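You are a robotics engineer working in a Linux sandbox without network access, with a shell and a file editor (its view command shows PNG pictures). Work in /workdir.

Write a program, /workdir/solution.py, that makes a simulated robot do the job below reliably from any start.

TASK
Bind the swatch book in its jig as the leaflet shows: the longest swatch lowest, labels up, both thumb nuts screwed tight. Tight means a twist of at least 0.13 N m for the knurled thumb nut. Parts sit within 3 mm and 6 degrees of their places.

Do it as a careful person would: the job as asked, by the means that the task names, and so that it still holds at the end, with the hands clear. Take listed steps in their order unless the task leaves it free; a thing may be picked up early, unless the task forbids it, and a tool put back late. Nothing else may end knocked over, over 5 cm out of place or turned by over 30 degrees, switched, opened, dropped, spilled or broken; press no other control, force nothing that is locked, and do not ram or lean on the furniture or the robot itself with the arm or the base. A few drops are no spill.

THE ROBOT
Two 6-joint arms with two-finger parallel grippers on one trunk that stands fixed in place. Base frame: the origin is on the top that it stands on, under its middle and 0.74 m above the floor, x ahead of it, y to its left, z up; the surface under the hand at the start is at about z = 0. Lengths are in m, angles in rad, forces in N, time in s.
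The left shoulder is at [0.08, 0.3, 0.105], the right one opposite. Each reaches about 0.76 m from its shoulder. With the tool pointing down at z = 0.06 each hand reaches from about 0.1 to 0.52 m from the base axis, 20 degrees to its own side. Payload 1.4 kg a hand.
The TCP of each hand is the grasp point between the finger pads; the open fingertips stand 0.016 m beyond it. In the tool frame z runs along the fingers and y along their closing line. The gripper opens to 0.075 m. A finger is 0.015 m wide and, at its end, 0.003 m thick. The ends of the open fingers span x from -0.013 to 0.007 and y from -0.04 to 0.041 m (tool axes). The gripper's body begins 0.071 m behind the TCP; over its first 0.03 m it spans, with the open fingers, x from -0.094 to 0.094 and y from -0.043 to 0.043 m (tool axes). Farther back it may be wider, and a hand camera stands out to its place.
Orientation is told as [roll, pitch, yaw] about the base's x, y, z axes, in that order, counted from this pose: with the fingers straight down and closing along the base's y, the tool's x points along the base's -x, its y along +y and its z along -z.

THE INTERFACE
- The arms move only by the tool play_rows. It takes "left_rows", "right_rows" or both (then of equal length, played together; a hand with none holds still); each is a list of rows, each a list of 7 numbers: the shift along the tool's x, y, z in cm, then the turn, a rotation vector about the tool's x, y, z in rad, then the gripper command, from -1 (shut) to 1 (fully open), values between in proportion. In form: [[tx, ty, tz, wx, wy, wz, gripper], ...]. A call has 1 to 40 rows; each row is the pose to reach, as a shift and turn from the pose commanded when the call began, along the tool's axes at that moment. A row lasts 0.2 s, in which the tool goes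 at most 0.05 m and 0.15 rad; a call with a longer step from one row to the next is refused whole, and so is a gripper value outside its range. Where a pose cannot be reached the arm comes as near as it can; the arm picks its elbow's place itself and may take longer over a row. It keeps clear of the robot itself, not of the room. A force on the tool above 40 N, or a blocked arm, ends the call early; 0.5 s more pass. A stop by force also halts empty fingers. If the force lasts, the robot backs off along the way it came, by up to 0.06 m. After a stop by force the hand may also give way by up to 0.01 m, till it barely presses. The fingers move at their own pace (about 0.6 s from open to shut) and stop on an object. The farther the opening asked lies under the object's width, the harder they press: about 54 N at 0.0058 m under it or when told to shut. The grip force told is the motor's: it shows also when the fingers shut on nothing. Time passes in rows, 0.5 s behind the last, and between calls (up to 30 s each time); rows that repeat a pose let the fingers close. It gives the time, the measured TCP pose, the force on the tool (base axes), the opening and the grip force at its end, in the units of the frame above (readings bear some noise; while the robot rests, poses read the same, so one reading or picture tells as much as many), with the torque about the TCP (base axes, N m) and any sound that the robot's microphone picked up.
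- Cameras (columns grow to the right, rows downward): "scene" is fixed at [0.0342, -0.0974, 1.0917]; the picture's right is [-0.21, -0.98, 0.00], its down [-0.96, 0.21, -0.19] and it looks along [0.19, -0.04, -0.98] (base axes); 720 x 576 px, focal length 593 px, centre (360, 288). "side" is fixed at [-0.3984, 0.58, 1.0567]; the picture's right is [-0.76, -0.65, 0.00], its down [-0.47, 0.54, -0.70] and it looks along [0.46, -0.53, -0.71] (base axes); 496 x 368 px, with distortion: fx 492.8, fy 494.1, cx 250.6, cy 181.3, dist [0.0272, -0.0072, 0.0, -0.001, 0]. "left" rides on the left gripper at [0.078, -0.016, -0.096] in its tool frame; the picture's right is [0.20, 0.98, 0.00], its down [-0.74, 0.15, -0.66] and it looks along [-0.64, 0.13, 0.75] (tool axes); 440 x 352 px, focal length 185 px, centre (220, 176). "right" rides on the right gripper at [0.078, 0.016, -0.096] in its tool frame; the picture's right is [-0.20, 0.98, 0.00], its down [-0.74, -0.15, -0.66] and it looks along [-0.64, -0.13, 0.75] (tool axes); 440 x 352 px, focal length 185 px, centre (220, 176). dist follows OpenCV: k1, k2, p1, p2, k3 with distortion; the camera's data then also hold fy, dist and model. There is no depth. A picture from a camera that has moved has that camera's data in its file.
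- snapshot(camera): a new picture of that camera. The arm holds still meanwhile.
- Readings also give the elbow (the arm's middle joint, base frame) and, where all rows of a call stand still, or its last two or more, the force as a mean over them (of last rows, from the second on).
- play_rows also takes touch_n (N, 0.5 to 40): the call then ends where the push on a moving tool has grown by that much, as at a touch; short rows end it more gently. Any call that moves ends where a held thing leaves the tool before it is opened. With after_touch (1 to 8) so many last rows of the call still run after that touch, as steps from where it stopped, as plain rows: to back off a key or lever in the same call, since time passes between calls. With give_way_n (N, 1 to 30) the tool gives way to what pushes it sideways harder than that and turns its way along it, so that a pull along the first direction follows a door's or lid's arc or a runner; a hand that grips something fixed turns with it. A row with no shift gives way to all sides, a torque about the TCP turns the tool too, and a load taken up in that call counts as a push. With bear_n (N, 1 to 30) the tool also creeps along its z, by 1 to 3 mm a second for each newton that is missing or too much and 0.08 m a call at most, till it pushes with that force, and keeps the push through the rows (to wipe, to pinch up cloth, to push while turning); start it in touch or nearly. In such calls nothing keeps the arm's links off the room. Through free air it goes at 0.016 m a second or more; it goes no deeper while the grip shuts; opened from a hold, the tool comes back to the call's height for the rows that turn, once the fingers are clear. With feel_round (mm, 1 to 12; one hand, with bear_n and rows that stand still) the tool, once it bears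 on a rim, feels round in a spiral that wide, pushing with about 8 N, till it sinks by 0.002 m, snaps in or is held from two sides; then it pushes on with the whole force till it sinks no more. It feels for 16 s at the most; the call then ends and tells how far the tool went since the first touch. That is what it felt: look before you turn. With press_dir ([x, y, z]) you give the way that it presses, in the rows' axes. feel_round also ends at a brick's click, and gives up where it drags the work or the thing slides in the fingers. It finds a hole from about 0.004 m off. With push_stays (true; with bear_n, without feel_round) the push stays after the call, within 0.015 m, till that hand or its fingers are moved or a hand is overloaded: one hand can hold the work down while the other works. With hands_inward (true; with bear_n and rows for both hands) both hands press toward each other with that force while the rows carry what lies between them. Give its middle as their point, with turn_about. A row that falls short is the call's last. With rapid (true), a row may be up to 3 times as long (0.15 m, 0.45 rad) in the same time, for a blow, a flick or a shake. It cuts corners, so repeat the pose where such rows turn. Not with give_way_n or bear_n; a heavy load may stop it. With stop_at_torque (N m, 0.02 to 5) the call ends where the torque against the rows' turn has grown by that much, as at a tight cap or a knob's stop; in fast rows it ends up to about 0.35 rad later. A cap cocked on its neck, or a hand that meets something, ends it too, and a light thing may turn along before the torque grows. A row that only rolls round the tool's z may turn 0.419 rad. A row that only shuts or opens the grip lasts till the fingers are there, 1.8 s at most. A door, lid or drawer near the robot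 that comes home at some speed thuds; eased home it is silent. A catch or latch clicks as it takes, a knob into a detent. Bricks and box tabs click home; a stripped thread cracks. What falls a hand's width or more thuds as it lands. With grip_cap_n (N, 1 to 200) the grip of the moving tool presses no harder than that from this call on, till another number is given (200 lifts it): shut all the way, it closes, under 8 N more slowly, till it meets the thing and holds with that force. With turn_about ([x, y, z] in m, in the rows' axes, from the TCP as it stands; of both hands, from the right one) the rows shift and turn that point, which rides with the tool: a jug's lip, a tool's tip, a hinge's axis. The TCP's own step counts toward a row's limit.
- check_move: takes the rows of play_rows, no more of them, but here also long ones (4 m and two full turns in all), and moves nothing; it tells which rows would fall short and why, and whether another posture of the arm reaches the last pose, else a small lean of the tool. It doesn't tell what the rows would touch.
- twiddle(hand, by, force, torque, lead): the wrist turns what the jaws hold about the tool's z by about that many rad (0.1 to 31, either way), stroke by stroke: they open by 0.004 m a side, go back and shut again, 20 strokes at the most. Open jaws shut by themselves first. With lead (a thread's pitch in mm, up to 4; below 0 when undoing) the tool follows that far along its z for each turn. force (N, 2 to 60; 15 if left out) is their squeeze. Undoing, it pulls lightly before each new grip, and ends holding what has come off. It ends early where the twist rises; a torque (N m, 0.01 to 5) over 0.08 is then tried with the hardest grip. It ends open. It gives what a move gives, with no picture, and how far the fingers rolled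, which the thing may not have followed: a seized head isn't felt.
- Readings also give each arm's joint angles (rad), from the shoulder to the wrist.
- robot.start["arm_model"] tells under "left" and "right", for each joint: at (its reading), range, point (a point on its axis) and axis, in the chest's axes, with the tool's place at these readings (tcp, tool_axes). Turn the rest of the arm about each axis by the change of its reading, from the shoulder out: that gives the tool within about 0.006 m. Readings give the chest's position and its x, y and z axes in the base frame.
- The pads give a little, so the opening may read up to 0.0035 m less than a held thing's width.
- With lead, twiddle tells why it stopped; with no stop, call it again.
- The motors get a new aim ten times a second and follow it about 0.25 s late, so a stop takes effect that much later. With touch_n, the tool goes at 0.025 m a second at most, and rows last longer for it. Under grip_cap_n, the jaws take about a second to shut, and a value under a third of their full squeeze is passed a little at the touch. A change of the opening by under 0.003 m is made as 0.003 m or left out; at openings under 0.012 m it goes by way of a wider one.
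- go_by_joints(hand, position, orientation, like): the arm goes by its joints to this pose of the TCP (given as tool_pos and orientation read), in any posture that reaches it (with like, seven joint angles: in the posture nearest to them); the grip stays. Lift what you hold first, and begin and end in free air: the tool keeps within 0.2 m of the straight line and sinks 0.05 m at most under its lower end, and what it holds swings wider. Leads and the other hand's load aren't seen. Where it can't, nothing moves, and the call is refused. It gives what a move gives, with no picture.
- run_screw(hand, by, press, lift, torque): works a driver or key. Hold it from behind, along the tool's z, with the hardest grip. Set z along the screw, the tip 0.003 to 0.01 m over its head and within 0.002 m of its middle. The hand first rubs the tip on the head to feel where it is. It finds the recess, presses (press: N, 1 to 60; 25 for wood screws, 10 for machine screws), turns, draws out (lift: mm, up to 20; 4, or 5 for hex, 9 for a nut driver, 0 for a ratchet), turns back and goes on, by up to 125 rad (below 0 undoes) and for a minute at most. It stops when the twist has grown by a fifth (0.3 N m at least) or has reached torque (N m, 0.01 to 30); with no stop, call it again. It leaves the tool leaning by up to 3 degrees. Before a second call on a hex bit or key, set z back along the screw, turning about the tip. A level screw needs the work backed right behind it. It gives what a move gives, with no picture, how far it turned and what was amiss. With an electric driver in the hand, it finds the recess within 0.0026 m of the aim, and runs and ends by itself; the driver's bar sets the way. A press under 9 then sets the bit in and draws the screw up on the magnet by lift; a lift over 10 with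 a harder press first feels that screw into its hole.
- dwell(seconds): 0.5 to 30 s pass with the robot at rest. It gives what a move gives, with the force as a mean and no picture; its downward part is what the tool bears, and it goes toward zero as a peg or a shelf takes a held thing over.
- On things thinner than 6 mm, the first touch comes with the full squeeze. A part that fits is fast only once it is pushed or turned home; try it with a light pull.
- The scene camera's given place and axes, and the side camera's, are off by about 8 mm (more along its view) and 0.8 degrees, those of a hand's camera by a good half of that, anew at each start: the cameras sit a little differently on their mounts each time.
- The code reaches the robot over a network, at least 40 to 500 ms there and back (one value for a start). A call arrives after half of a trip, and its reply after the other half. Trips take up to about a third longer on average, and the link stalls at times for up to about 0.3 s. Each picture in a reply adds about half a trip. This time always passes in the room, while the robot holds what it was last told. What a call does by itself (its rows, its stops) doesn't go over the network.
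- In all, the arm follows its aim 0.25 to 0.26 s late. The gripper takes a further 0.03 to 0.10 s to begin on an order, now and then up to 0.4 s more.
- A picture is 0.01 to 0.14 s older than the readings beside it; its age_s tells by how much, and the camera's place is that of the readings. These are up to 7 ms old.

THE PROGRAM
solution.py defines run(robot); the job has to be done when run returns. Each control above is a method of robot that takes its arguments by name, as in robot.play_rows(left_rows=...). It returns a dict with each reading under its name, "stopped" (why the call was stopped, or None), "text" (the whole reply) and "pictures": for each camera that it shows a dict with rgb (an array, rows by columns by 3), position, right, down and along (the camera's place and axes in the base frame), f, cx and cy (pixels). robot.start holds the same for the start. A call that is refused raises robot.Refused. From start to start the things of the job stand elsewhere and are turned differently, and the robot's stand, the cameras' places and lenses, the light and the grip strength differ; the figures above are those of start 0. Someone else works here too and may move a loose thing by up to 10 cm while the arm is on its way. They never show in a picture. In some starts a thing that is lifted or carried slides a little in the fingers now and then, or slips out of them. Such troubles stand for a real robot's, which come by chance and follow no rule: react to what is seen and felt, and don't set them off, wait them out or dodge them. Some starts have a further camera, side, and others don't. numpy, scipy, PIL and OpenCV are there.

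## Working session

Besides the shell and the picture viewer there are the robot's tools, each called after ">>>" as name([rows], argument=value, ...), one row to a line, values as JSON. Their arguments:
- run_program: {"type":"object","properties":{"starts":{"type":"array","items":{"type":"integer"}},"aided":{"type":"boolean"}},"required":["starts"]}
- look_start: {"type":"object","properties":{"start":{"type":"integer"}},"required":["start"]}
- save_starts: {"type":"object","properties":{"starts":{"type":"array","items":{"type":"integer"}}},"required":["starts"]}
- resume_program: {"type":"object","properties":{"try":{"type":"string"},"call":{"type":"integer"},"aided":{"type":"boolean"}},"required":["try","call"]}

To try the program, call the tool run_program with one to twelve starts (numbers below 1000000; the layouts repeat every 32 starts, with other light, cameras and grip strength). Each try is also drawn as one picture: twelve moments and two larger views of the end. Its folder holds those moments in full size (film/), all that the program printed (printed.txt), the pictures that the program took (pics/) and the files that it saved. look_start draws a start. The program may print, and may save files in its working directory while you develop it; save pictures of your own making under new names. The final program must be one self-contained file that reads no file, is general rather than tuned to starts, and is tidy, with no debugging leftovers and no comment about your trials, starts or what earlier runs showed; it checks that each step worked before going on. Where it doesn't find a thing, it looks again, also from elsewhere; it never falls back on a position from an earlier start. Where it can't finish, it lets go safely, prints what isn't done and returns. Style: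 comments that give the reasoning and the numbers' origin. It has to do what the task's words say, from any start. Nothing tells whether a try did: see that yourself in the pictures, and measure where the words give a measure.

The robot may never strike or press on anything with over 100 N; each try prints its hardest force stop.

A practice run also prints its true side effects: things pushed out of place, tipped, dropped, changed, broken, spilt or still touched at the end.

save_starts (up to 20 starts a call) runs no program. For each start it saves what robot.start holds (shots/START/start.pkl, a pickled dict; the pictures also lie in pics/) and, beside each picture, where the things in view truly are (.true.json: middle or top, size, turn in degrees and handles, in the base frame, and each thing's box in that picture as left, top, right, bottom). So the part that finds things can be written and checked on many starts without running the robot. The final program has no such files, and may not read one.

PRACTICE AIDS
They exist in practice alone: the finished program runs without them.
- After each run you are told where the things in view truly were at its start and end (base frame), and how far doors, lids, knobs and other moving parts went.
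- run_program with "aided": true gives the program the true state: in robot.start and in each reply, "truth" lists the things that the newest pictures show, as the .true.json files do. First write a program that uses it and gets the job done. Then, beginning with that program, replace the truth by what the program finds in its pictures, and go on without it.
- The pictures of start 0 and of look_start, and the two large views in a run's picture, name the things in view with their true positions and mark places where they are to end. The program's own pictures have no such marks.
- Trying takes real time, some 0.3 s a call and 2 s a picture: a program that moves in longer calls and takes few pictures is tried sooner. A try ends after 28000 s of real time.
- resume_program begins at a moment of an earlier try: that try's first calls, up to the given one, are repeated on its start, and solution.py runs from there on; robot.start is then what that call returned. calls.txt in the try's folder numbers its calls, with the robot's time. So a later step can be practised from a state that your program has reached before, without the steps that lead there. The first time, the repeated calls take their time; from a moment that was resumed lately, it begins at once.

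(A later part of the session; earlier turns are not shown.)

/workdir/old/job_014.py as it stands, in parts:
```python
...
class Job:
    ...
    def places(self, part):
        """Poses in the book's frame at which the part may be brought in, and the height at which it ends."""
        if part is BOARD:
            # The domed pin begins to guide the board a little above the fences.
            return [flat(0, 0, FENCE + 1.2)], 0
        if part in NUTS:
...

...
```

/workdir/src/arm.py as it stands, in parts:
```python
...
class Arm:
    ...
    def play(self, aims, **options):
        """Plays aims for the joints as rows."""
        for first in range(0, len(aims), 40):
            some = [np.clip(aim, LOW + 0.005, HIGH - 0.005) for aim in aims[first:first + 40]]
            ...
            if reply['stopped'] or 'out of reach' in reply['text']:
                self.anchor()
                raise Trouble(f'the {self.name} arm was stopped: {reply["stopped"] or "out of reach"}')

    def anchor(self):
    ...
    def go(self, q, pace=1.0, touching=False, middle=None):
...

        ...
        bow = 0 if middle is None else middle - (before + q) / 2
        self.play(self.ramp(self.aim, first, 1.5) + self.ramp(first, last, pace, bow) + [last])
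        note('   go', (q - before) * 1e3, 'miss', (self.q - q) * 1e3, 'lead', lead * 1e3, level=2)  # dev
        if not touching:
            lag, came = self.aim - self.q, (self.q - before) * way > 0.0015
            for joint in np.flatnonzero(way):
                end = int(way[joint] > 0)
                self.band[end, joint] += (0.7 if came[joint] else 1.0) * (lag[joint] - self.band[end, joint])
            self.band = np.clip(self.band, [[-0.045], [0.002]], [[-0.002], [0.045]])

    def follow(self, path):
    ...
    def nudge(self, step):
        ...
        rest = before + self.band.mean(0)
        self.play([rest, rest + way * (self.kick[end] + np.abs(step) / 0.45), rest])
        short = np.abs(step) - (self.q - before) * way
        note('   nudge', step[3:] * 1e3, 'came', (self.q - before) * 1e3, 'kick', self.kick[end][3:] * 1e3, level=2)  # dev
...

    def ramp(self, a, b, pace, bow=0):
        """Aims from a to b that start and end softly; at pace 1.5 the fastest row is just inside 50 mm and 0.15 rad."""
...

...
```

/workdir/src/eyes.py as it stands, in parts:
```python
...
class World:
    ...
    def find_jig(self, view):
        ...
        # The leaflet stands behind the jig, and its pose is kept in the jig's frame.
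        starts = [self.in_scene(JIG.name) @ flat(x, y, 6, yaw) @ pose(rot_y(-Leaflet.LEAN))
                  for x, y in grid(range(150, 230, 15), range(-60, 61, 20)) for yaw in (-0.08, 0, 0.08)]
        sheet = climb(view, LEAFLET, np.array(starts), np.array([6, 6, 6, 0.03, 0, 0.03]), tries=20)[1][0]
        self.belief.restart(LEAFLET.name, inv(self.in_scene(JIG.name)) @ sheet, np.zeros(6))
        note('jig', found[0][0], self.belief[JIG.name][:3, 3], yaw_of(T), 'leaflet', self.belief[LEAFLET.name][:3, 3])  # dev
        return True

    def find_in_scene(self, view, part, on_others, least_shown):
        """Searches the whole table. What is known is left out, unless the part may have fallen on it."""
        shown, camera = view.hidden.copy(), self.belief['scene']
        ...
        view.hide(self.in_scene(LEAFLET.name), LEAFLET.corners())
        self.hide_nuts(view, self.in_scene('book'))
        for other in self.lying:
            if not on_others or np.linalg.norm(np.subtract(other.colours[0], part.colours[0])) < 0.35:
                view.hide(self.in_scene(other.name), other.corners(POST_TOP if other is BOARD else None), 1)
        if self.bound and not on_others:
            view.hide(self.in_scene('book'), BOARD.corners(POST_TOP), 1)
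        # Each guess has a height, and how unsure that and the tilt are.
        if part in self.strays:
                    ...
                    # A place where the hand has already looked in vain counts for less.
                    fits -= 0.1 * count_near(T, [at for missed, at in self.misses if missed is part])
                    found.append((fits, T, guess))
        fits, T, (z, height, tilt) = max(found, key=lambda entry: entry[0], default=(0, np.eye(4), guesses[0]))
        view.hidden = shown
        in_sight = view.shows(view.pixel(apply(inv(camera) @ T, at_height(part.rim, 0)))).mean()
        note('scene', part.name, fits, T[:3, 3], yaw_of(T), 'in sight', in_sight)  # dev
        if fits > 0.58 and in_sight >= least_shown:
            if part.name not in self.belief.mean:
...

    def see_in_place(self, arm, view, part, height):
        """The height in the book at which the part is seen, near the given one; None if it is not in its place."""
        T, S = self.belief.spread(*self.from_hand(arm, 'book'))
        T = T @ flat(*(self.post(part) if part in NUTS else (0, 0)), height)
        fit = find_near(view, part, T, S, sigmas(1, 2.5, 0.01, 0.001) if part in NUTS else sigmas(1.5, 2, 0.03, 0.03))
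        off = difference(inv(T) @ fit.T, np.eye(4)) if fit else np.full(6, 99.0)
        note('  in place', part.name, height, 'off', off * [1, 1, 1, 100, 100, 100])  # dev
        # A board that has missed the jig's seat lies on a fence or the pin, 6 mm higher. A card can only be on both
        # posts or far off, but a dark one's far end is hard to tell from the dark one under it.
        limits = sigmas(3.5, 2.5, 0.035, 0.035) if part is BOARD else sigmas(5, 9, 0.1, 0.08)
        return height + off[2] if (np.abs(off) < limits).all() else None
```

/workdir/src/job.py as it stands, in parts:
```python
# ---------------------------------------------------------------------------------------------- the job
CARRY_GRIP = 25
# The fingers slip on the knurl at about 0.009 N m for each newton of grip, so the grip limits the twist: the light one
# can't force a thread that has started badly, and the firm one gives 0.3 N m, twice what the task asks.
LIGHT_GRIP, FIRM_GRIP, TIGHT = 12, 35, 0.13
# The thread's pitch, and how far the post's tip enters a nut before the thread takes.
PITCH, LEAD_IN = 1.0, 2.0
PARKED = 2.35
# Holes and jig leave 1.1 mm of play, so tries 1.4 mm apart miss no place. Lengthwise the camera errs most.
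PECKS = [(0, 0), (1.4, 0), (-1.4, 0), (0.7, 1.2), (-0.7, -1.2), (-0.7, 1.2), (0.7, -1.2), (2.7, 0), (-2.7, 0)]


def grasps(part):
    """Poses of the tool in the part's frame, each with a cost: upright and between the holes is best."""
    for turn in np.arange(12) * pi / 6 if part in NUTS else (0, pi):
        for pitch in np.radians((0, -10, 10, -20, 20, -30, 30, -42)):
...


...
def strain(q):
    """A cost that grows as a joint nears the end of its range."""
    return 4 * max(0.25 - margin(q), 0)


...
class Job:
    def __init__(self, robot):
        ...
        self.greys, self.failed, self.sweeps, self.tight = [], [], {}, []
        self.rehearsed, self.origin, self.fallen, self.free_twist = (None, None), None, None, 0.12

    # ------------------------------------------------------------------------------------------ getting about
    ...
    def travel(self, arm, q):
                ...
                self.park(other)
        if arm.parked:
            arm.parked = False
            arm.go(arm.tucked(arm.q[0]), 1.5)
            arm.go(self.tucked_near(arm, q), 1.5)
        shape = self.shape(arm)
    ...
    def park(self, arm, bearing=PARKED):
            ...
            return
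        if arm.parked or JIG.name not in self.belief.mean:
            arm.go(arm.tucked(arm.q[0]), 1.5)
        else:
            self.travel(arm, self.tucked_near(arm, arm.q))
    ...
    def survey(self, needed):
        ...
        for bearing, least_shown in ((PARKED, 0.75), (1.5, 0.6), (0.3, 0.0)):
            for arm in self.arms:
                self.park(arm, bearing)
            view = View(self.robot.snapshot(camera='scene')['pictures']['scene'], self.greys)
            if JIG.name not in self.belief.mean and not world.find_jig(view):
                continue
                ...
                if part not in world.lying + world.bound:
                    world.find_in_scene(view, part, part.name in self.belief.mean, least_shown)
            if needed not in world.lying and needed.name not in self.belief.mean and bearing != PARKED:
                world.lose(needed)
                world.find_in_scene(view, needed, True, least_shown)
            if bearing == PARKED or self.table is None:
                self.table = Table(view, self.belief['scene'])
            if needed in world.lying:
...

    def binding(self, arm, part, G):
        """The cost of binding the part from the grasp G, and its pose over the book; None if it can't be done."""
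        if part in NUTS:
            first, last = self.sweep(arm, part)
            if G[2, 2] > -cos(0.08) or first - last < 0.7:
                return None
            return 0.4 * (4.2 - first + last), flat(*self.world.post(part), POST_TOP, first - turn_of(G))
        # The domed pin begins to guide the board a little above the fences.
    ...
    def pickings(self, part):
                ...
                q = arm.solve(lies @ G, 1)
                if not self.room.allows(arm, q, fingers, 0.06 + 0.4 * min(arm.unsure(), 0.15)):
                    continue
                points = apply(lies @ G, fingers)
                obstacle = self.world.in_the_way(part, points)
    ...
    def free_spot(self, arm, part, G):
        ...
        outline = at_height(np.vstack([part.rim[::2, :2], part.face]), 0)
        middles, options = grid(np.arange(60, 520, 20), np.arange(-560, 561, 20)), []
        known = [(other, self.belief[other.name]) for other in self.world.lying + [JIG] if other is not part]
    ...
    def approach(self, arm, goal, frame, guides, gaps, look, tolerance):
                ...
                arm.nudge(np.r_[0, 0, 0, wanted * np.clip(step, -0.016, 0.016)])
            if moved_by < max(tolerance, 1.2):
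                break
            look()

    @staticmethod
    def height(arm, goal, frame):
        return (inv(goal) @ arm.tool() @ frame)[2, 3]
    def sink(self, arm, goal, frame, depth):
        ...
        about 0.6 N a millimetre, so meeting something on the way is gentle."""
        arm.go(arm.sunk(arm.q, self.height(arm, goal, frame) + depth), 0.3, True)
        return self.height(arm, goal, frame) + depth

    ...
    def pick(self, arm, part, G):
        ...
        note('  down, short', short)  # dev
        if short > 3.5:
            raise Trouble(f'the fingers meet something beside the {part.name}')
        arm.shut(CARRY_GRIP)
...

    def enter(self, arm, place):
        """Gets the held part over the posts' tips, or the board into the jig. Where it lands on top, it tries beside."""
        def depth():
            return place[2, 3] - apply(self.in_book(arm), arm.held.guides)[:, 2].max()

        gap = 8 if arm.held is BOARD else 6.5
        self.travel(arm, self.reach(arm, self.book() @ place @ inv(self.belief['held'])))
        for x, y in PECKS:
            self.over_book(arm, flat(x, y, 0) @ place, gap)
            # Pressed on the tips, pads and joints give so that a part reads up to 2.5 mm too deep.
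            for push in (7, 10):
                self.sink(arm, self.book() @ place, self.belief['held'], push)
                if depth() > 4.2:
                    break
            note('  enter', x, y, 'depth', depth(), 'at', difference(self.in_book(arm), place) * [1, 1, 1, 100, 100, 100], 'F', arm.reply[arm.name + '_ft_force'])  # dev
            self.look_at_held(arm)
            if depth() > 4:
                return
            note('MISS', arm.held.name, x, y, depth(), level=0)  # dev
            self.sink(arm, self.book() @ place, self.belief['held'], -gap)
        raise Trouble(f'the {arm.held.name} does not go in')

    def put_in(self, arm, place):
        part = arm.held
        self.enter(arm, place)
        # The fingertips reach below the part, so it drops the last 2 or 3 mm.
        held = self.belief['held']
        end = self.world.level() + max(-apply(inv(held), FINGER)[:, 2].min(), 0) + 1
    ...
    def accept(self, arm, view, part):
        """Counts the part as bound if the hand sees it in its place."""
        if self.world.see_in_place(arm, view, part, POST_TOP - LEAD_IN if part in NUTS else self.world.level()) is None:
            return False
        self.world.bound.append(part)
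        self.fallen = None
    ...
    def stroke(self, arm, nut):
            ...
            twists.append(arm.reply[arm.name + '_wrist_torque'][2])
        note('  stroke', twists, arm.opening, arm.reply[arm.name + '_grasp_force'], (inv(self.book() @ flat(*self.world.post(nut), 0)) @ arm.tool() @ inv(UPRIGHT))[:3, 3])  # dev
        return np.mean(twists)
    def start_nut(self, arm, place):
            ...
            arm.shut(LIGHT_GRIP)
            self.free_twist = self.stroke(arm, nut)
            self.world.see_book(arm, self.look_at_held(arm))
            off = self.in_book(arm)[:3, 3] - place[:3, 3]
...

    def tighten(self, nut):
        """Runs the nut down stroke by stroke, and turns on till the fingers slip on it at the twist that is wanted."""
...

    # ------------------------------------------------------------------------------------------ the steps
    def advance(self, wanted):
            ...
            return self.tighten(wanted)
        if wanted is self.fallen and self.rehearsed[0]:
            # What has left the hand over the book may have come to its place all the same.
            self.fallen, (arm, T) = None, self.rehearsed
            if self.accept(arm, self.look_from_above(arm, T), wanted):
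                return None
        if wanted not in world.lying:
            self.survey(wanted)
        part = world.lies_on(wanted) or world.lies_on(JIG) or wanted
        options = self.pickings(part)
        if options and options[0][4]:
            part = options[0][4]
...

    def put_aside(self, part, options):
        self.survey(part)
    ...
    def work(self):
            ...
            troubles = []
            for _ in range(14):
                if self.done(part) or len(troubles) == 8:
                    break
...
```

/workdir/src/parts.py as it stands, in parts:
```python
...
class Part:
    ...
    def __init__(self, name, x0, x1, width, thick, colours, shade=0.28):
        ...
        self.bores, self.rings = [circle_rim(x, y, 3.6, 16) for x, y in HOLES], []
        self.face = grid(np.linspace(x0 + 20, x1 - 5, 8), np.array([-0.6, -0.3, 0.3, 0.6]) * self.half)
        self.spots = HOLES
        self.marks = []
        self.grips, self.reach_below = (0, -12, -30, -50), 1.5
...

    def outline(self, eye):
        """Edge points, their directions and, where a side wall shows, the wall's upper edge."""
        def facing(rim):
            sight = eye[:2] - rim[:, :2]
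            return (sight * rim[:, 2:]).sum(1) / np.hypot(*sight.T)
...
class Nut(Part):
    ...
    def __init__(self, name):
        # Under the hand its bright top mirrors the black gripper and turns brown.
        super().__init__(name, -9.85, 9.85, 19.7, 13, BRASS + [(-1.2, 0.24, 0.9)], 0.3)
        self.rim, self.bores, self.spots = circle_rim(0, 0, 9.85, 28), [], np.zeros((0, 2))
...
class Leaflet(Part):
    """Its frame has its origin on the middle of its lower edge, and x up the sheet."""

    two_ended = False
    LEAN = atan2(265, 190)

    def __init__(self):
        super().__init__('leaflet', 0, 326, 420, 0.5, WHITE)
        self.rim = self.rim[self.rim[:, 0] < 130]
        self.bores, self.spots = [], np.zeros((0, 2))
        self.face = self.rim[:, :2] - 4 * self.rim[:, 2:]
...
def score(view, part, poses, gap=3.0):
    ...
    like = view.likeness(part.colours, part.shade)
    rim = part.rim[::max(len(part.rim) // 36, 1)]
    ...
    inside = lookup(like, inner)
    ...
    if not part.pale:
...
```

```bash
cd /workdir && cp -r src src_019 && cat sub.py && cat > e1.py <<'E'
from sub import sub
P='src/parts.py'
# --- probes for the colour score
sub(P,'''        self.face = grid(np.linspace(x0 + 20, x1 - 5, 8), np.array([-0.6, -0.3, 0.3, 0.6]) * self.half)
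        self.spots = HOLES
''','''        self.face = grid(np.linspace(x0 + 20, x1 - 5, 8), np.array([-0.6, -0.3, 0.3, 0.6]) * self.half)
        self.spots = HOLES
''')
sub(P,'''    def outline(self, eye):
        """Edge points, their directions''','''    def probes(self, eye, gap):
        """Points just inside the rim, just outside it, and on the face: where the colours are read."""
        rim = self.rim[::max(len(self.rim) // 36, 1)]
        return [at_height(xy, self.thick) for xy in (rim[:, :2] - gap * rim[:, 2:], rim[:, :2] + gap * rim[:, 2:], self.face)]

    def outline(self, eye):
        """Edge points, their directions''')
sub(P,'''        super().__init__(name, -9.85, 9.85, 19.7, 13, BRASS + [(-1.2, 0.24, 0.9)], 0.3)''',
'''        super().__init__(name, -9.85, 9.85, 19.7, 13, BRASS + [(-1.2, 0.24, 0.9), (-1.7, 0.25, 0.78)], 0.3)''')
sub(P,'''    def outline(self, eye):
        points, ways, _ = super().outline(eye)
        # Both rims are chamfered.
''','''    def probes(self, eye, gap):
        # It is nearly as tall as it is wide: its outline runs along the near lower rim and the far upper one.
        rim = self.rim[:, :2]
        up = -np.sign(((eye[:2] - rim) * rim).sum(1))
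        return [at_height(rim + side * gap * self.rim[:, 2:], self.thick / 2 + up * (self.thick / 2 + side * gap / 2))
                for side in (-1, 1)] + [at_height(self.face, self.thick / 2)]

    def outline(self, eye):
        points, ways, _ = super().outline(eye)
        # Both rims are chamfered.
''')
sub(P,'''    rim = part.rim[::max(len(part.rim) // 36, 1)]
    eye = inv(poses[0])[:3, 3] if isinstance(part, Nut) else None
    low = 0 if eye is None else part.thick * (((eye[:2] - rim[:, :2]) * rim[:, 2:]).sum(1) > 0)
    inner, ok_inner = seen(at_height(rim[:, :2] - gap * rim[:, 2:], part.thick))
    outer, ok_outer = seen(at_height(rim[:, :2] + gap * rim[:, 2:], part.thick - low))
    inside = lookup(like, inner)
    edge = inside * contrast(inner, outer)
    if not part.pale:
        edge *= 1 - 0.7 * lookup(like, outer)
    face, ok_face = seen(at_height(part.face, part.thick))
    total = 0.55 * mean(edge, ok_inner & ok_outer, 0.15 * len(rim), 0.2)
''','''    (inner, ok_inner), (outer, ok_outer), (face, ok_face) = map(seen, part.probes(inv(poses[0])[:3, 3], gap))
    edge = lookup(like, inner) * contrast(inner, outer)
    if not part.pale:
        edge *= 1 - 0.7 * lookup(like, outer)
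    total = 0.55 * mean(edge, ok_inner & ok_outer, 0.15 * edge.shape[1], 0.2)
''')
sub(P,'''    """Its frame has its origin on the middle of its lower edge, and x up the sheet."""

    two_ended = False
    LEAN = atan2(265, 190)

    def __init__(self):
        super().__init__('leaflet', 0, 326, 420, 0.5, WHITE)
        self.rim = self.rim[self.rim[:, 0] < 130]
''','''    """An A3 sheet on a slant. Its frame has its origin on the middle of its lower edge, and x up the sheet."""

    two_ended = False
    SLANT = pose(rot_y(-radians(59.2)), (0, 0, 2))

    def __init__(self):
        super().__init__('leaflet', 0, 297, 420, 0.5, WHITE)
''')
E='src/eyes.py'
sub(E,'''        starts = [self.in_scene(JIG.name) @ flat(x, y, 6, yaw) @ pose(rot_y(-Leaflet.LEAN))
                  for x, y in grid(range(150, 230, 15), range(-60, 61, 20)) for yaw in (-0.08, 0, 0.08)]
        sheet = climb(view, LEAFLET, np.array(starts), np.array([6, 6, 6, 0.03, 0, 0.03]), tries=20)[1][0]
        self.belief.restart(LEAFLET.name, inv(self.in_scene(JIG.name)) @ sheet, np.zeros(6))
''','''        jig = self.in_scene(JIG.name)
        starts = np.array([jig @ flat(x, y, 0, yaw) @ LEAFLET.SLANT
                           for x, y in grid(range(140, 260, 10), range(-120, 121, 10)) for yaw in np.arange(-3, 4) * 0.03])
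        sheet = starts[score(view, LEAFLET, starts, 8.0).argmax()]
        axes = np.kron(np.eye(2), jig[:3, :3])
        fit = Fit(view, LEAFLET, sheet, sheet, axes @ np.diag(sigmas(10, 0.1, 0.001, 0.05) ** 2) @ axes.T, (6, 5, 4, 3))
        self.belief.restart(LEAFLET.name, inv(jig) @ (fit.T if fit.agree else sheet), np.zeros(6))
''')
sub(E,'''    def find_in_scene(self, view, part, on_others, least_shown):''','''    def find_in_scene(self, view, part, on_others, least_shown):''')
sub(E,'''        self.hide_nuts(view, self.in_scene('book'))
        for other in self.lying:
            if not on_others or''','''        self.hide_nuts(view, self.in_scene('book'))
        if part in NUTS and self.bound:
            # From so far, the tip of a post looks like a nut.
            for x, y in HOLES:
                view.hide(self.in_scene('book') @ flat(x, y, POST_TOP), [[0, 0, 0], [0, 0, self.level() - POST_TOP]], 2)
        for other in self.lying:
            if not on_others or''')
sub(E,'''                    fits -= 0.1 * count_near(T, [at for missed, at in self.misses if missed is part])
                    found.append((fits, T, guess))
        fits, T, (z, height, tilt) = max(found, key=lambda entry: entry[0], default=(0, np.eye(4), guesses[0]))
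''','''                    fits -= 0.1 * count_near(T, [at for missed, at in self.misses if missed is part])
                    found.append((fits, T, guess))
        fits, T, (z, height, tilt) = max(found, key=lambda entry: entry[0], default=(0, np.eye(4), guesses[0]))
''')
sub(E,'''    def find_in_scene(self, view, part, on_others, least_shown):
        """Searches the whole table. What is known is left out, unless the part may have fallen on it."""''',
'''    def find_in_scene(self, view, part, on_others, least_shown, least_score=0.58):
        """Searches the whole table. What is known is left out, unless the part may have fallen on it."""''')
sub(E,'''        if fits > 0.58 and in_sight >= least_shown:''','''        if fits > least_score and in_sight >= least_shown:''')
sub(E,'''    def see_in_place(self, arm, view, part, height):
        """The height in the book at which the part is seen, near the given one; None if it is not in its place."""
        T, S = self.belief.spread(*self.from_hand(arm, 'book'))
        T = T @ flat(*(self.post(part) if part in NUTS else (0, 0)), height)
        fit = find_near(view, part, T, S, sigmas(1, 2.5, 0.01, 0.001) if part in NUTS else sigmas(1.5, 2, 0.03, 0.03))
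        off = difference(inv(T) @ fit.T, np.eye(4)) if fit else np.full(6, 99.0)
        note('  in place', part.name, height, 'off', off * [1, 1, 1, 100, 100, 100])  # dev
        # A board that has missed the jig's seat lies on a fence or the pin, 6 mm higher. A card can only be on both
        # posts or far off, but a dark one's far end is hard to tell from the dark one under it.
        limits = sigmas(3.5, 2.5, 0.035, 0.035) if part is BOARD else sigmas(5, 9, 0.1, 0.08)
        return height + off[2] if (np.abs(off) < limits).all() else None''',
'''    def see_in_place(self, arm, view, part):
        """Whether the part lies on top of the book, or the board in the jig."""
        T, S = self.belief.spread(*self.from_hand(arm, 'book'))
        T = T @ flat(0, 0, self.level())
        fit = find_near(view, part, T, S, sigmas(1.5, 2, 0.03, 0.03))
        off = difference(inv(T) @ fit.T, np.eye(4)) if fit else np.full(6, 99.0)
        note('  in place', part.name, 'off', off * [1, 1, 1, 100, 100, 100])  # dev
        # A board that has missed its seat lies 6 mm higher, or tilts by 0.032 rad with one end on a fence. A card can
        # only be on both posts or far off, but a dark one's far end is hard to tell from the dark one under it.
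        limits = np.array([3.5, 3.5, 2.5, 0.035, 0.023, 0.035]) if part is BOARD else sigmas(5, 9, 0.1, 0.08)
        return (np.abs(off) < limits).all()''')
R='src/room.py'
sub(R,'''        _, across, over = apply(inv(sheet), both).T
        wall = 190 - apply''','''        up, across, over = apply(inv(sheet), both).T
        # The gripper's body is bulkier than its corners tell: it needs 14 mm more where it can meet the sheet.
        over -= np.clip(0.14 * up, 0, 14)
        wall = 175 - apply''')
A='src/arm.py'
sub(A,'''        """Plays aims for the joints as rows."""
        for first''','''        """Plays aims for the joints as rows; tells whether the robot took them all in full."""
        whole = True
        for first''')
sub(A,'''                self.anchor()
                raise Trouble(f'the {self.name} arm was stopped: {reply["stopped"] or "out of reach"}')
''','''                whole, short = False, np.abs(self.aim - self.q).max()
                note('SHORT', self.name, short, reply['text'][:150], level=0)  # dev
                self.anchor()
                if reply['stopped'] or short > 0.15:
                    raise Trouble(f'the {self.name} arm was stopped: {reply["stopped"] or "out of reach"}')
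        return whole
''')
sub(A,'''        self.play(self.ramp(self.aim, first, 1.5) + self.ramp(first, last, pace, bow) + [last])
        note('   go', (q - before) * 1e3, 'miss', (self.q - q) * 1e3, 'lead', lead * 1e3, level=2)  # dev
        if not touching:
            lag, came = self.aim - self.q, (self.q - before) * way > 0.0015
            for joint in np.flatnonzero(way):
                end = int(way[joint] > 0)
                self.band[end, joint] += (0.7 if came[joint] else 1.0) * (lag[joint] - self.band[end, joint])
            self.band = np.clip(self.band, [[-0.045], [0.002]], [[-0.002], [0.045]])
''','''        whole = self.play(self.ramp(self.aim, first, 1.5) + self.ramp(first, last, pace, bow) + [last])
        note('   go', (q - before) * 1e3, 'miss', (self.q - q) * 1e3, 'lead', lead * 1e3, level=2)  # dev
        # After a wide swing the joints coast, and where they stop tells little.
        if whole and not touching and np.abs(q - before).max() < 0.8:
            self.learn_friction(self.q - before, way)

    def learn_friction(self, came, asked):
        """A joint that has moved, asked or not, rests at the end of its band; one that stuck has not yet got there."""
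        lag, way = self.aim - self.q, np.where(np.abs(came) > 0.005, np.sign(came), asked)
        for joint in np.flatnonzero(way):
            end, band = int(way[joint] > 0), self.band[:, joint]
            band[end] += (0.7 if came[joint] * way[joint] > 0.0015 else 1.0) * (np.clip(lag[joint], -0.05, 0.05) - band[end])
            band[1 - end] = band[end] - way[joint] * np.clip(band[1] - band[0], 0.012, 0.075)
''')
sub(A,'''        self.play([rest, rest + way * (self.kick[end] + np.abs(step) / 0.45), rest])
''','''        if self.play([rest, rest + way * (self.kick[end] + np.abs(step) / 0.45), rest]):
            self.learn_friction((self.q - before) * (way == 0), np.zeros(6))
''')
E
python e1.py && python build.py && cat > t_leaf3.py <<'E'
from t_lib import *
import time
for d in sorted(glob.glob('runs/019_*')):
    L=load(d); n=next(i+1 for i,c in enumerate(L['calls']) if c[0]=='snapshot' and c[1]['camera']=='scene')
    v=View(picture(L,n),[]); w=World(Belief()); t=time.time(); w.find_jig(v); U=w.belief['leaflet']
    print(d[-2:],U[:3,3],'lean',np.degrees(np.arcsin(U[2,0])).round(1),'yaw',np.degrees(-U[0,1]).round(1),v.trace[-1][2].mean().round(2),round(time.time()-t,1))
E
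python t_leaf3.py
```

```text
def sub(path, old, new, count=1):
    s=open(path).read()
    assert s.count(old)>=1, (path, old[:60])
    open(path,'w').write(s.replace(old,new,count))
1935 lines
64 [178.6   -5.42   1.97] lean 58.9 yaw -2.8 1.0 2.9
65 [204.25  45.13   2.11] lean 58.9 yaw 1.3 0.83 2.5
66 [213.7   27.82   1.99] lean 59.0 yaw -1.2 1.0 3.8
67 [170.36  17.23   2.03] lean 59.5 yaw 3.2 1.0 4.5
68 [196.6   13.14   1.99] lean 59.4 yaw -0.3 0.92 5.1
69 [207.66  27.58   2.02] lean 59.4 yaw 0.2 1.0 4.7
74 [186.59  76.73   2.  ] lean 59.2 yaw -2.0 0.69 4.0
75 [162.51  44.26   1.96] lean 59.0 yaw 1.3 0.85 3.6
78 [198.32  -0.07   2.  ] lean 58.7 yaw 0.2 0.94 5.7
80 [202.48  -6.48   1.99] lean 59.0 yaw -1.8 0.99 3.2
87 [200.34  -9.55   1.99] lean 59.1 yaw 0.7 1.0 2.3
90 [195.93 -12.2    2.01] lean 59.6 yaw -1.2 0.9 5.3
```

```bash
cd /workdir && cat > e2.py <<'E'
from sub import sub
J='src/job.py'
s=open(J).read()
a=s.index('CARRY_GRIP = 25'); b=s.index('def grasps(part):')
s=s[:a]+'''CARRY_GRIP = 25
# The fingers slip on the knurl at 0.006 to 0.009 N m for each newton of grip, so the grip limits the twist: the light
# one can't force a thread that has started badly, and the firm one gives at least twice what the task asks.
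LIGHT_GRIP, FIRM_GRIP, TIGHT = 12, 50, 0.13
# The thread's pitch, and how far the post's tip enters a nut before the thread takes.
PITCH, LEAD_IN = 1.0, 2.0
PARKED = 2.35
# Holes and jig leave about 1 mm of play all round, so tries on a lattice of 1.5 mm miss no place. The nearest come
# first; lengthwise the camera errs most, and mostly so that the part lands short.
PECKS = sorted(((1.5 * i + 0.75 * (j % 2), 1.3 * j) for i in range(-3, 4) for j in range(-2, 3)),
               key=lambda peck: hypot(peck[0] - 0.5, 1.3 * peck[1] + 0.1))[:14]


'''+s[b:]
a=s.index('    def enter(self, arm, place):'); b=s.index('    def put_in(self')
s=s[:a]+'''    def enter(self, arm, place):
        """Gets the held part over the posts' tips, or the board into the jig. Where it lands on top, it tries beside."""
        def inside():
            x, y, z = apply(self.in_book(arm), arm.held.guides).mean(0) - apply(place, arm.held.guides).mean(0)
            note('  enter', *peck, 'depth', -z, 'at', difference(self.in_book(arm), place) * [1, 1, 1, 100, 100, 100], 'F', arm.reply[arm.name + '_ft_force'])  # dev
            # A card pressed on the tips reads up to 3 mm deep, and the board with one end on a fence up to 4 mm.
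            return -z > 4.7 and hypot(x, y) < 6

        gap = 8 if arm.held is BOARD else 6.5
        self.travel(arm, self.reach(arm, self.book() @ place @ inv(self.belief['held'])))
        for peck in PECKS:
            # As the hand bears down, its wrist gives way by half a millimetre.
            self.over_book(arm, flat(peck[0] + 0.5, peck[1], 0) @ place, gap)
            for push in (7, 10, 12):
                self.sink(arm, self.book() @ place, self.belief['held'], push)
                if arm.held is BOARD and push < 12:
                    arm.wiggle()
                if inside():
                    break
            self.look_at_held(arm)
            if inside():
                return
            note('MISS', arm.held.name, *peck, level=0)  # dev
            self.sink(arm, self.book() @ place, self.belief['held'], -gap)
        raise Trouble(f'the {arm.held.name} does not go in')

'''+s[b:]
a=s.index('    def tighten(self, nut):'); b=s.index('    # ------------------------------------------------------------------------------------------ the steps')
s=s[:a]+'''    def round_nut(self, arm, nut, end):
        """The tool's pose round the nut at the start (0) or the end (1) of a stroke. The pads are taller than the
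        nut's whole travel, so one height serves all the way down."""
        return self.book() @ flat(*self.world.post(nut), self.world.level() + 0.5, self.sweep(arm, nut)[end]) @ UPRIGHT

    def grip_on_post(self, nut, force):
        """Takes a new grip at the start of a stroke; gives the arm, or None if the fingers find no nut there."""
        arm = max(self.arms, key=lambda arm: -np.diff(self.sweep(arm, nut))[0] - 1.5 * bool(arm.parked))
        if np.abs(difference(arm.tool(), self.round_nut(arm, nut, 1)) / sigmas(8, 10, 0.2, 0.4)).max() > 1:
            self.world.see_book(arm, self.look_from_above(arm, inv(self.book()) @ self.round_nut(arm, nut, 1)))
            self.straight(arm, self.round_nut(arm, nut, 1), 0.5)
        arm.open(opening_for(nut) + 3)
        arm.follow(self.swing(arm, nut, self.round_nut(arm, nut, 1), back=True))
        self.world.see_book(arm, arm.view())
        for _ in range(3):
            if np.abs(difference(arm.tool(), self.round_nut(arm, nut, 0))[:3]).max() > 1.5:
                arm.go(self.reach(arm, self.round_nut(arm, nut, 0)), 0.6)
        arm.shut(force)
        return arm if holds(arm, nut) else None

    def tighten(self, nut):
        """Runs the nut down with a light grip, then turns on with a firm one till the twist is there twice in a row."""
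        down = 2 * pi * (POST_TOP - LEAD_IN - self.world.level()) / PITCH
        twists = [0, 0]
        while self.turned < 3 * down:
            firm = self.turned > 0.85 * down
            arm = self.grip_on_post(nut, FIRM_GRIP if firm else LIGHT_GRIP)
            if arm is None:
                break
            twist = self.stroke(arm, nut)
            # What the wrist reads while the nut runs free is its own friction.
            if firm:
                twists.append(twist - np.median(self.free_twists))
            else:
                self.free_twists.append(twist)
            note('TURN', nut.name, 'turned', self.turned, 'firm', firm, 'twist', twist - np.median(self.free_twists), level=0)  # dev
            arm.go(arm.q, 1.0, True)
            # The reading scatters by 0.04 N m.
            if min(twists[-2:]) > TIGHT + 0.04:
                arm.open(opening_for(nut) + 3)
                self.tight.append(nut)
                return
        self.world.bound.remove(nut)
        self.fallen = nut if arm is None else None
        raise Trouble(f'the {nut.name} is not on its thread')

'''+s[b:]
open(J,'w').write(s)
sub(J,'''        self.rehearsed, self.origin, self.fallen, self.free_twist = (None, None), None, None, 0.12
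''','''        self.rehearsed, self.origin, self.fallen = (None, None), None, None
        self.turned, self.free_twists = 0.0, []
''')
sub(J,'''    """A cost that grows as a joint nears the end of its range."""
    return 4 * max(0.25 - margin(q), 0)''','''    """A cost that grows as a joint nears the end of its range, and as the elbow straightens or folds: stretched out
    the arm moves in jerks, and folded its gripper comes near its own foot."""
    return 4 * max(0.25 - margin(q), 0) + 6 * max(-0.72 - q[2], 0) + 4 * max(q[2] - 0.75, 0)''')
sub(J,'''        if arm.parked:
            arm.parked = False
''','''        if arm.parked:
            arm.parked = False
            arm.anchor()
''')
sub(J,'''        if arm.parked or JIG.name not in self.belief.mean:
            arm.go(''','''        if arm.parked or JIG.name not in self.belief.mean:
            arm.anchor()
            arm.go(''')
sub(J,'''        for arm in self.arms:
            arm.anchor()
        for arm in self.arms:
            self.park(arm)''','''        for arm in self.arms:
            self.park(arm)''')
sub(J,'''                    world.find_in_scene(view, part, part.name in self.belief.mean, least_shown)
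            if needed not in world.lying and needed.name not in self.belief.mean and bearing != PARKED:
                world.lose(needed)
                world.find_in_scene(view, needed, True, least_shown)
''','''                    world.find_in_scene(view, part, part.name in self.belief.mean, least_shown)
            if needed not in world.lying and bearing != PARKED:
                # In the last look even a poor likeness is worth a visit by the hand.
                world.lose(needed)
                world.find_in_scene(view, needed, True, least_shown, 0.58 if least_shown else 0.35)
''')
sub(J,'''                if not self.room.allows(arm, q, fingers, 0.06 + 0.4 * min(arm.unsure(), 0.15)):
                    continue
''','''                spare = 0.06 + 0.4 * min(arm.unsure(), 0.15)
                if not self.room.allows(arm, q, fingers, spare) or not self.room.allows(arm, arm.sunk(q, -35), fingers, 0.02):
                    continue
''')
sub(J,'''        middles, options = grid(np.arange(60, 520, 20), np.arange(-560, 561, 20)), []''','''        middles, options = grid(np.arange(120, 520, 20), np.arange(-560, 561, 20)), []''')
sub(J,'''            if moved_by < max(tolerance, 1.2):
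                break
            look()
''','''            if moved_by < max(tolerance, 1.2):
                break
            look()
        if np.abs(miss(arm.q)).max() > 4:
            raise Trouble(f'the {arm.name} arm does not come to rest where it should')
''')
sub(J,'''        arm.go(arm.sunk(arm.q, self.height(arm, goal, frame) + depth), 0.3, True)
        return''','''        drop = self.height(arm, goal, frame) + depth
        arm.go(arm.sunk(arm.q, drop), 0.3, drop > 0)
        return''')
sub(J,'''        if short > 3.5:
            raise''','''        # A finger that has landed on a rest's low plate slides off it as the fingers close.
        if short > (4 if part in NUTS else 7):
            raise''')
sub(J,'''        if self.world.see_in_place(arm, view, part, POST_TOP - LEAD_IN if part in NUTS else self.world.level()) is None:
            return False
''','''        if not self.world.see_in_place(arm, view, part):
            return False
''')
sub(J,'''        note('  stroke', twists''','''        self.turned += np.abs(path[-1] - path[0])[5]
        note('  stroke', twists''')
sub(J,'''            self.free_twist = self.stroke(arm, nut)
''','''            self.turned = 0.0
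            self.free_twists = [self.stroke(arm, nut)]
''')
sub(J,'''        if wanted is self.fallen and self.rehearsed[0]:
            # What has left the hand over the book may have come to its place all the same.
            self.fallen, (arm, T) = None, self.rehearsed
            if self.accept(arm, self.look_from_above(arm, T), wanted):
                return None
        if wanted not in world.lying:
            self.survey(wanted)
''','''        if wanted not in world.lying:
            if wanted is self.fallen and self.came_home(wanted):
                return None
            self.survey(wanted)
''')
sub(J,'''    def put_aside(self, part, options):''','''    def came_home(self, part):
        """What has left the hand over the book may have come to its place all the same. For a nut the fingers feel."""
        arm, T = self.rehearsed
        if part not in NUTS:
            return arm is not None and self.accept(arm, self.look_from_above(arm, T), part)
        if self.grip_on_post(part, LIGHT_GRIP):
            self.world.bound.append(part)
            self.turned = 0.0
        self.empty_hands()
        return part in self.world.bound

    def put_aside(self, part, options):''')
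sub(J,'''            for _ in range(14):
                if self.done(part) or len(troubles) == 8:''','''            for _ in range(20):
                if self.done(part) or len(troubles) == 12:''')
sub('src/arm.py','''    def ramp(self, a, b, pace, bow=0):''','''    def wiggle(self):
        """Rolls the wrist to and fro, by 0.025 rad where nothing hinders it, while the arm bears down as it does."""
        rest = np.r_[self.aim[:5], self.q[5] + self.band[:, 5].mean()]
        swing = np.eye(6)[5] * (0.025 + np.diff(self.band[:, 5]) / 2)
        self.play([rest + share * swing for share in (0.6, 1, 1, 0, -0.6, -1, -1, 0, 0.6, 0.6, 0)])

    def ramp(self, a, b, pace, bow=0):''')
E
python e2.py && python build.py && python -c "
import solution as S; print(S.PECKS)"
```

```text
1971 lines
[(0.0, 0.0), (1.5, 0.0), (0.75, -1.3), (0.75, 1.3), (-1.5, 0.0), (-0.75, -1.3), (-0.75, 1.3), (2.25, -1.3), (3.0, 0.0), (2.25, 1.3), (-2.25, -1.3), (-2.25, 1.3), (0.0, -2.6), (1.5, -2.6)]
```

```bash
cd /workdir && cat > e3.py <<'E'
from sub import sub
J='src/job.py'
sub(J,'''        self.turned += np.abs(path[-1] - path[0])[5]
''','''        self.turned += max(self.span(arm, nut), 0.5)
''')
sub(J,'''    def binding(self, arm, part, G):''','''    def span(self, arm, nut):
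        first, last = self.sweep(arm, nut)
        return first - last

    def binding(self, arm, part, G):''')
sub(J,'''            first, last = self.sweep(arm, part)
            if G[2, 2] > -cos(0.08) or first - last < 0.7:
                return None
            return 0.4 * (4.2 - first + last), flat(*self.world.post(part), POST_TOP, first - turn_of(G))''',
'''            if G[2, 2] > -cos(0.08) or self.span(arm, part) < 0.7:
                return None
            place = flat(*self.world.post(part), POST_TOP, self.sweep(arm, part)[0] - turn_of(G))
            return 0.4 * (4.2 - self.span(arm, part)), place''')
sub(J,'''-np.diff(self.sweep(arm, nut))[0] - 1.5 * bool(arm.parked))''','''self.span(arm, nut) - 1.5 * bool(arm.parked))''')
sub(J,'''            self.straight(arm, self.round_nut(arm, nut, 1), 0.5)
        arm.open(opening_for(nut) + 3)
''','''            arm.open(opening_for(nut) + 3)
            self.straight(arm, self.round_nut(arm, nut, 1), 0.5)
''')
sub(J,'''            arm.go(arm.q, 1.0, True)
            # The reading scatters by 0.04 N m.
            if min(twists[-2:]) > TIGHT + 0.04:
                arm.open(opening_for(nut) + 3)
''','''            arm.go(arm.q, 1.0, True)
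            arm.open(opening_for(nut) + 3)
            # The reading scatters by 0.04 N m.
            if min(twists[-2:]) > TIGHT + 0.04:
''')
sub(J,'''        twists = [0, 0]
''','''        arm, twists = None, [0, 0]
''')
sub(J,'''            for push in (7, 10, 12):
                self.sink(arm, self.book() @ place, self.belief['held'], push)
                if arm.held is BOARD and push < 12:''','''            for push in (7, 10.5):
                self.sink(arm, self.book() @ place, self.belief['held'], push)
                if arm.held is BOARD:''')
sub(J,'''0.58 if least_shown else 0.35)''','''0.58 if least_shown else 0.42)''')
E='src/eyes.py'
sub(E,'''                    fits -= 0.1 * count_near(T, [at for missed, at in self.misses if missed is part])''',
'''                    fits -= 0.2 * (1 - 0.5 ** count_near(T, [at for missed, at in self.misses if missed is part]))''')
sub(E,'''        limits = np.array([3.5, 3.5, 2.5, 0.035, 0.023, 0.035]) if part is BOARD else sigmas(5, 9, 0.1, 0.08)
        return (np.abs(off) < limits).all()''','''        if part is BOARD:
            return (np.abs(off) < [3.5, 3.5, 2.5, 0.035, 0.023, 0.035]).all()
        return (np.abs(off) < sigmas(5, 9, 0.1, 0.08)).all() and off[2] < (POST_TOP - self.level()) / 2''')
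E
python e3.py; python build.py; grep -h "^0 [0-9]* PUT" runs/019_*/notes.txt | grep -v nut | python -c "
import sys,re,collections,numpy as np
d=collections.defaultdict(list)
for l in sys.stdin:
    d[l.split('PUT ')[1][:5]].append(float(l.split('[')[1].split()[2]))
for k,v in d.items(): print(k,np.sort(v).round(1))"
cat > t_route.py <<'E'
import sys,time
from t_lib import *
import solution as S
class R: start=None; Refused=Exception
d=run_of(80); L=load(d); print([t for l,n,t in L['notes'] if l==0 and n<60])
job=S.restore(R(),L['states']['t42'][1]); part=S.SWATCHES[-1]
for n in (30,31,32,33): print(n,L['calls'][n-1][0],L['calls'][n-1][2].get('right_joint angles'))
opts=job.pickings(part)
for cost,arm,G,direct,obs in opts[:4]:
    t=time.time(); spot=job.free_spot(arm,part,G)
    if spot is None: print('no spot'); continue
    a,b=arm.solve(job.belief[part.name]@G),arm.solve(spot@G); shape=job.shape(arm,part,S.inv(G))
    floor=65.6+min(2.5*arm.doubt(b),30); a,b=(job.room.lifted(arm,x,shape,floor) for x in (a,b))
    print(cost,arm.name,spot[:2,3],a,b,job.room.gap(arm,a,shape),job.room.gap(arm,b,shape),time.time()-t)
    print([np.round(job.room.gap(arm,q,shape)) for q in np.linspace(a,b,9)])
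    try: print(len(job.room.route(arm,a,b,shape,floor)))
    except S.Trouble as e: print(e)
E
python t_route.py
```

```text
1976 lines
back  [-1.  -0.9 -0.8 -0.6 -0.3 -0.1  0.   0.2  0.3  0.4  0.6  1.5]
black [-1.2 -1.1 -0.4 -0.4 -0.2  0.9  0.9  1.   1.2  1.7  2.7  3.2]
blue  [-1.5 -0.9 -0.7 -0.6 -0.6 -0.4 -0.2 -0.1  0.3  0.5  1.3  1.7]
green [-1.5 -1.3 -1.2 -1.1 -1.1 -1.  -0.4 -0.3 -0.3 -0.2  0.3  0.8]
red s [-1.2 -1.  -1.  -0.8 -0.3 -0.2 -0.1  0.6  0.6  0.8  1.1  2. ]
orang [-1.6 -1.5 -1.3 -1.3 -1.2 -0.7 -0.5 -0.2  0.   0.2  0.4  1. ]
yello [-1.8 -1.5 -1.5 -1.3 -1.2 -0.9 -0.1  0.   0.1  0.4  0.6  0.7]
pink  [-2.  -1.8 -0.8 -0.4 -0.4 -0.3 -0.   0.1  0.2  0.3  0.4  1. ]
white [-1.9 -1.8 -1.6 -1.4 -0.8 -0.8 -0.7 -0.5 -0.3  1.4  1.8]
heade [-1.8 -1.6 -1.6 -1.3 -0.6 -0.4 -0.3 -0.   0.7  1.8  2.2]
bindi [-2.  -1.7 -1.2 -1.  -0.8 -0.6 -0.3 -0.2 -0.1  0.4  1.   2. ]
['PICK back board left cost 0.24 G -40.0 -0.00 flip False', 'TROUBLE no free way for the arm', 'PICK back board left cost 0.84 G -42.1 -10.0 flip True']
30 play_rows [-2.353, 0.429, 0.0, 1.148, 1.363, 1.564, 0.007]
31 snapshot None
32 play_rows [-2.353, 0.429, 0.0, 1.148, 1.363, 1.564, 0.007]
33 play_rows [-2.353, 0.429, 0.0, 1.148, 1.363, 1.564, 0.007]
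0.34369393582936686 right [ 300. -200.] [-0.7   0.58 -0.43  1.43  0.28 -0.43] [ 0.43 -0.04  0.36  1.14  0.14 -0.87] (np.float64(111.24414069208194), np.float64(88.02668139077565)) (np.float64(124.48116295474736), np.float64(87.67799564971523)) 1.141486644744873
[array([111.,  88.]), array([118.,  92.]), array([111.,  95.]), array([105.,  97.]), array([111.,  98.]), array([121.,  97.]), array([131.,  95.]), array([128.,  92.]), array([124.,  88.])]
1
0.38391170832527555 right [ 300. -200.] [-0.67  0.61 -0.48  1.44  0.21 -0.43] [ 0.52  0.07  0.27  1.23  0.   -0.79] (np.float64(110.71526035109238), np.float64(87.20025946581254)) (np.float64(120.57535815079896), np.float64(87.00748562794564)) 1.1770832538604736
[array([111.,  87.]), array([116.,  90.]), array([107.,  92.]), array([94., 94.]), array([97., 95.]), array([109.,  94.]), array([125.,  93.]), array([124.,  91.]), array([121.,  87.])]
1
0.7600732002657299 right [ 300. -200.] [-0.68  0.58 -0.44  1.45  0.21 -0.44] [ 0.49  0.04  0.3   1.23  0.   -0.82] (np.float64(108.09674383620992), np.float64(87.96398291613656)) (np.float64(119.87866655470361), np.float64(86.74731699137249)) 1.1948573589324951
[array([108.,  88.]), array([113.,  91.]), array([109.,  93.]), array([102.,  94.]), array([105.,  95.]), array([116.,  94.]), array([124.,  93.]), array([122.,  90.]), array([120.,  87.])]
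1
0.8436939358293668 right [ 300. -200.] [-0.72  0.53 -0.36  1.41  0.28 -0.44] [ 0.4  -0.07  0.39  1.15  0.14 -0.9 ] (np.float64(113.28810152896168), np.float64(89.12508740265005)) (np.float64(121.86277307622677), np.float64(87.42917168237452)) 1.1212348937988281
[array([113.,  89.]), array([118.,  93.]), array([111.,  95.]), array([106.,  97.]), array([112.,  97.]), array([121.,  97.]), array([129.,  95.]), array([127.,  92.]), array([122.,  87.])]
1
```

```bash
cd /workdir && cat > t_route.py <<'E'
import sys,time
from t_lib import *
import solution as S
class R: start=None; Refused=Exception
d=run_of(80); L=load(d)
job=S.restore(R(),L['states']['t42'][1]); part=S.BOARD
job.belief.mean['leaflet']=S.flat(202.5,-6.5,0,-0.03)@S.LEAFLET.SLANT
job.failed=[]
for cost,arm,G,direct,obs in job.pickings(part)[:8]:
    if not direct: continue
    place=job.binding(arm,part,G)[1]
    a,b=arm.solve(job.belief[part.name]@G),arm.solve(job.book()@place@G); shape=job.shape(arm,part,S.inv(G))
    floor=65.6+min(2.5*arm.doubt(b),30); a,b=(job.room.lifted(arm,x,shape,floor) for x in (a,b))
    print(round(cost,2),arm.name,a,b,'floor',round(floor))
    print('   ',[tuple(np.round(job.room.gap(arm,q,shape)).astype(int).tolist()) for q in np.linspace(a,b,9)])
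    t=time.time()
    try: print('   ',len(job.room.route(arm,a,b,shape,floor)),time.time()-t)
    except S.Trouble as e: print('   ',e,time.time()-t)
E
python t_route.py
```

```text
0.1 left [-0.32  0.37 -0.03  1.18 -0.02 -1.63] [-0.97  0.85 -0.84  1.42 -0.02 -1.  ] floor 68
    [(81, 68), (69, 71), (57, 73), (56, 75), (60, 75), (69, 75), (82, 74), (99, 71), (122, 68)]
    1 0.016318559646606445
0.24 left [-0.41  0.38 -0.07  1.23  0.15 -1.72] [-1.02  0.8  -0.73  1.36  0.12 -1.05] floor 68
    [(81, 68), (70, 70), (58, 71), (57, 72), (61, 73), (70, 72), (82, 71), (98, 70), (118, 68)]
    1 0.013252496719360352
0.67 left [-0.63  0.47 -0.14  1.24  0.14  1.2 ] [-1.2   0.6  -0.34  1.19  0.14  1.91] floor 68
    [(82, 68), (70, 68), (58, 68), (56, 68), (60, 68), (68, 68), (80, 68), (98, 68), (80, 68)]
    1 0.01220703125
0.67 left [-0.56  0.42 -0.11  1.21 -0.03  1.28] [-1.13  0.68 -0.52  1.35 -0.03  1.98] floor 68
    [(82, 68), (70, 69), (58, 69), (56, 70), (60, 70), (68, 70), (80, 69), (98, 69), (98, 68)]
    1 0.012106180191040039
0.86 left [-0.35  0.37 -0.06  1.22  0.15 -1.66] [-0.99  0.87 -0.87  1.41  0.12 -1.01] floor 68
    [(81, 68), (69, 71), (57, 73), (57, 74), (61, 75), (69, 74), (81, 73), (98, 71), (120, 68)]
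    1 0.01603102684020996
0.99 left [-0.49  0.41 -0.13  1.3   0.32 -1.81] [-1.08  0.67 -0.53  1.2   0.28 -1.09] floor 68
    [(81, 68), (70, 68), (59, 68), (59, 68), (63, 68), (71, 68), (82, 68), (99, 68), (106, 68)]
    1 0.012076616287231445
1.09 left [-0.38  0.37 -0.04  1.19 -0.03 -1.68] [-1.    0.84 -0.79  1.44 -0.03 -1.03] floor 67
    [(81, 67), (69, 70), (57, 72), (56, 73), (60, 74), (68, 73), (81, 72), (98, 70), (121, 68)]
    1 0.014605522155761719
1.2 left [-0.7   0.55 -0.2   1.31  0.29  1.11] [-1.26  0.55 -0.21  1.06  0.31  1.86] floor 69
    [(82, 69), (70, 67), (57, 66), (56, 65), (59, 65), (67, 65), (79, 66), (82, 68), (66, 69)]
    2 0.0182802677154541
```

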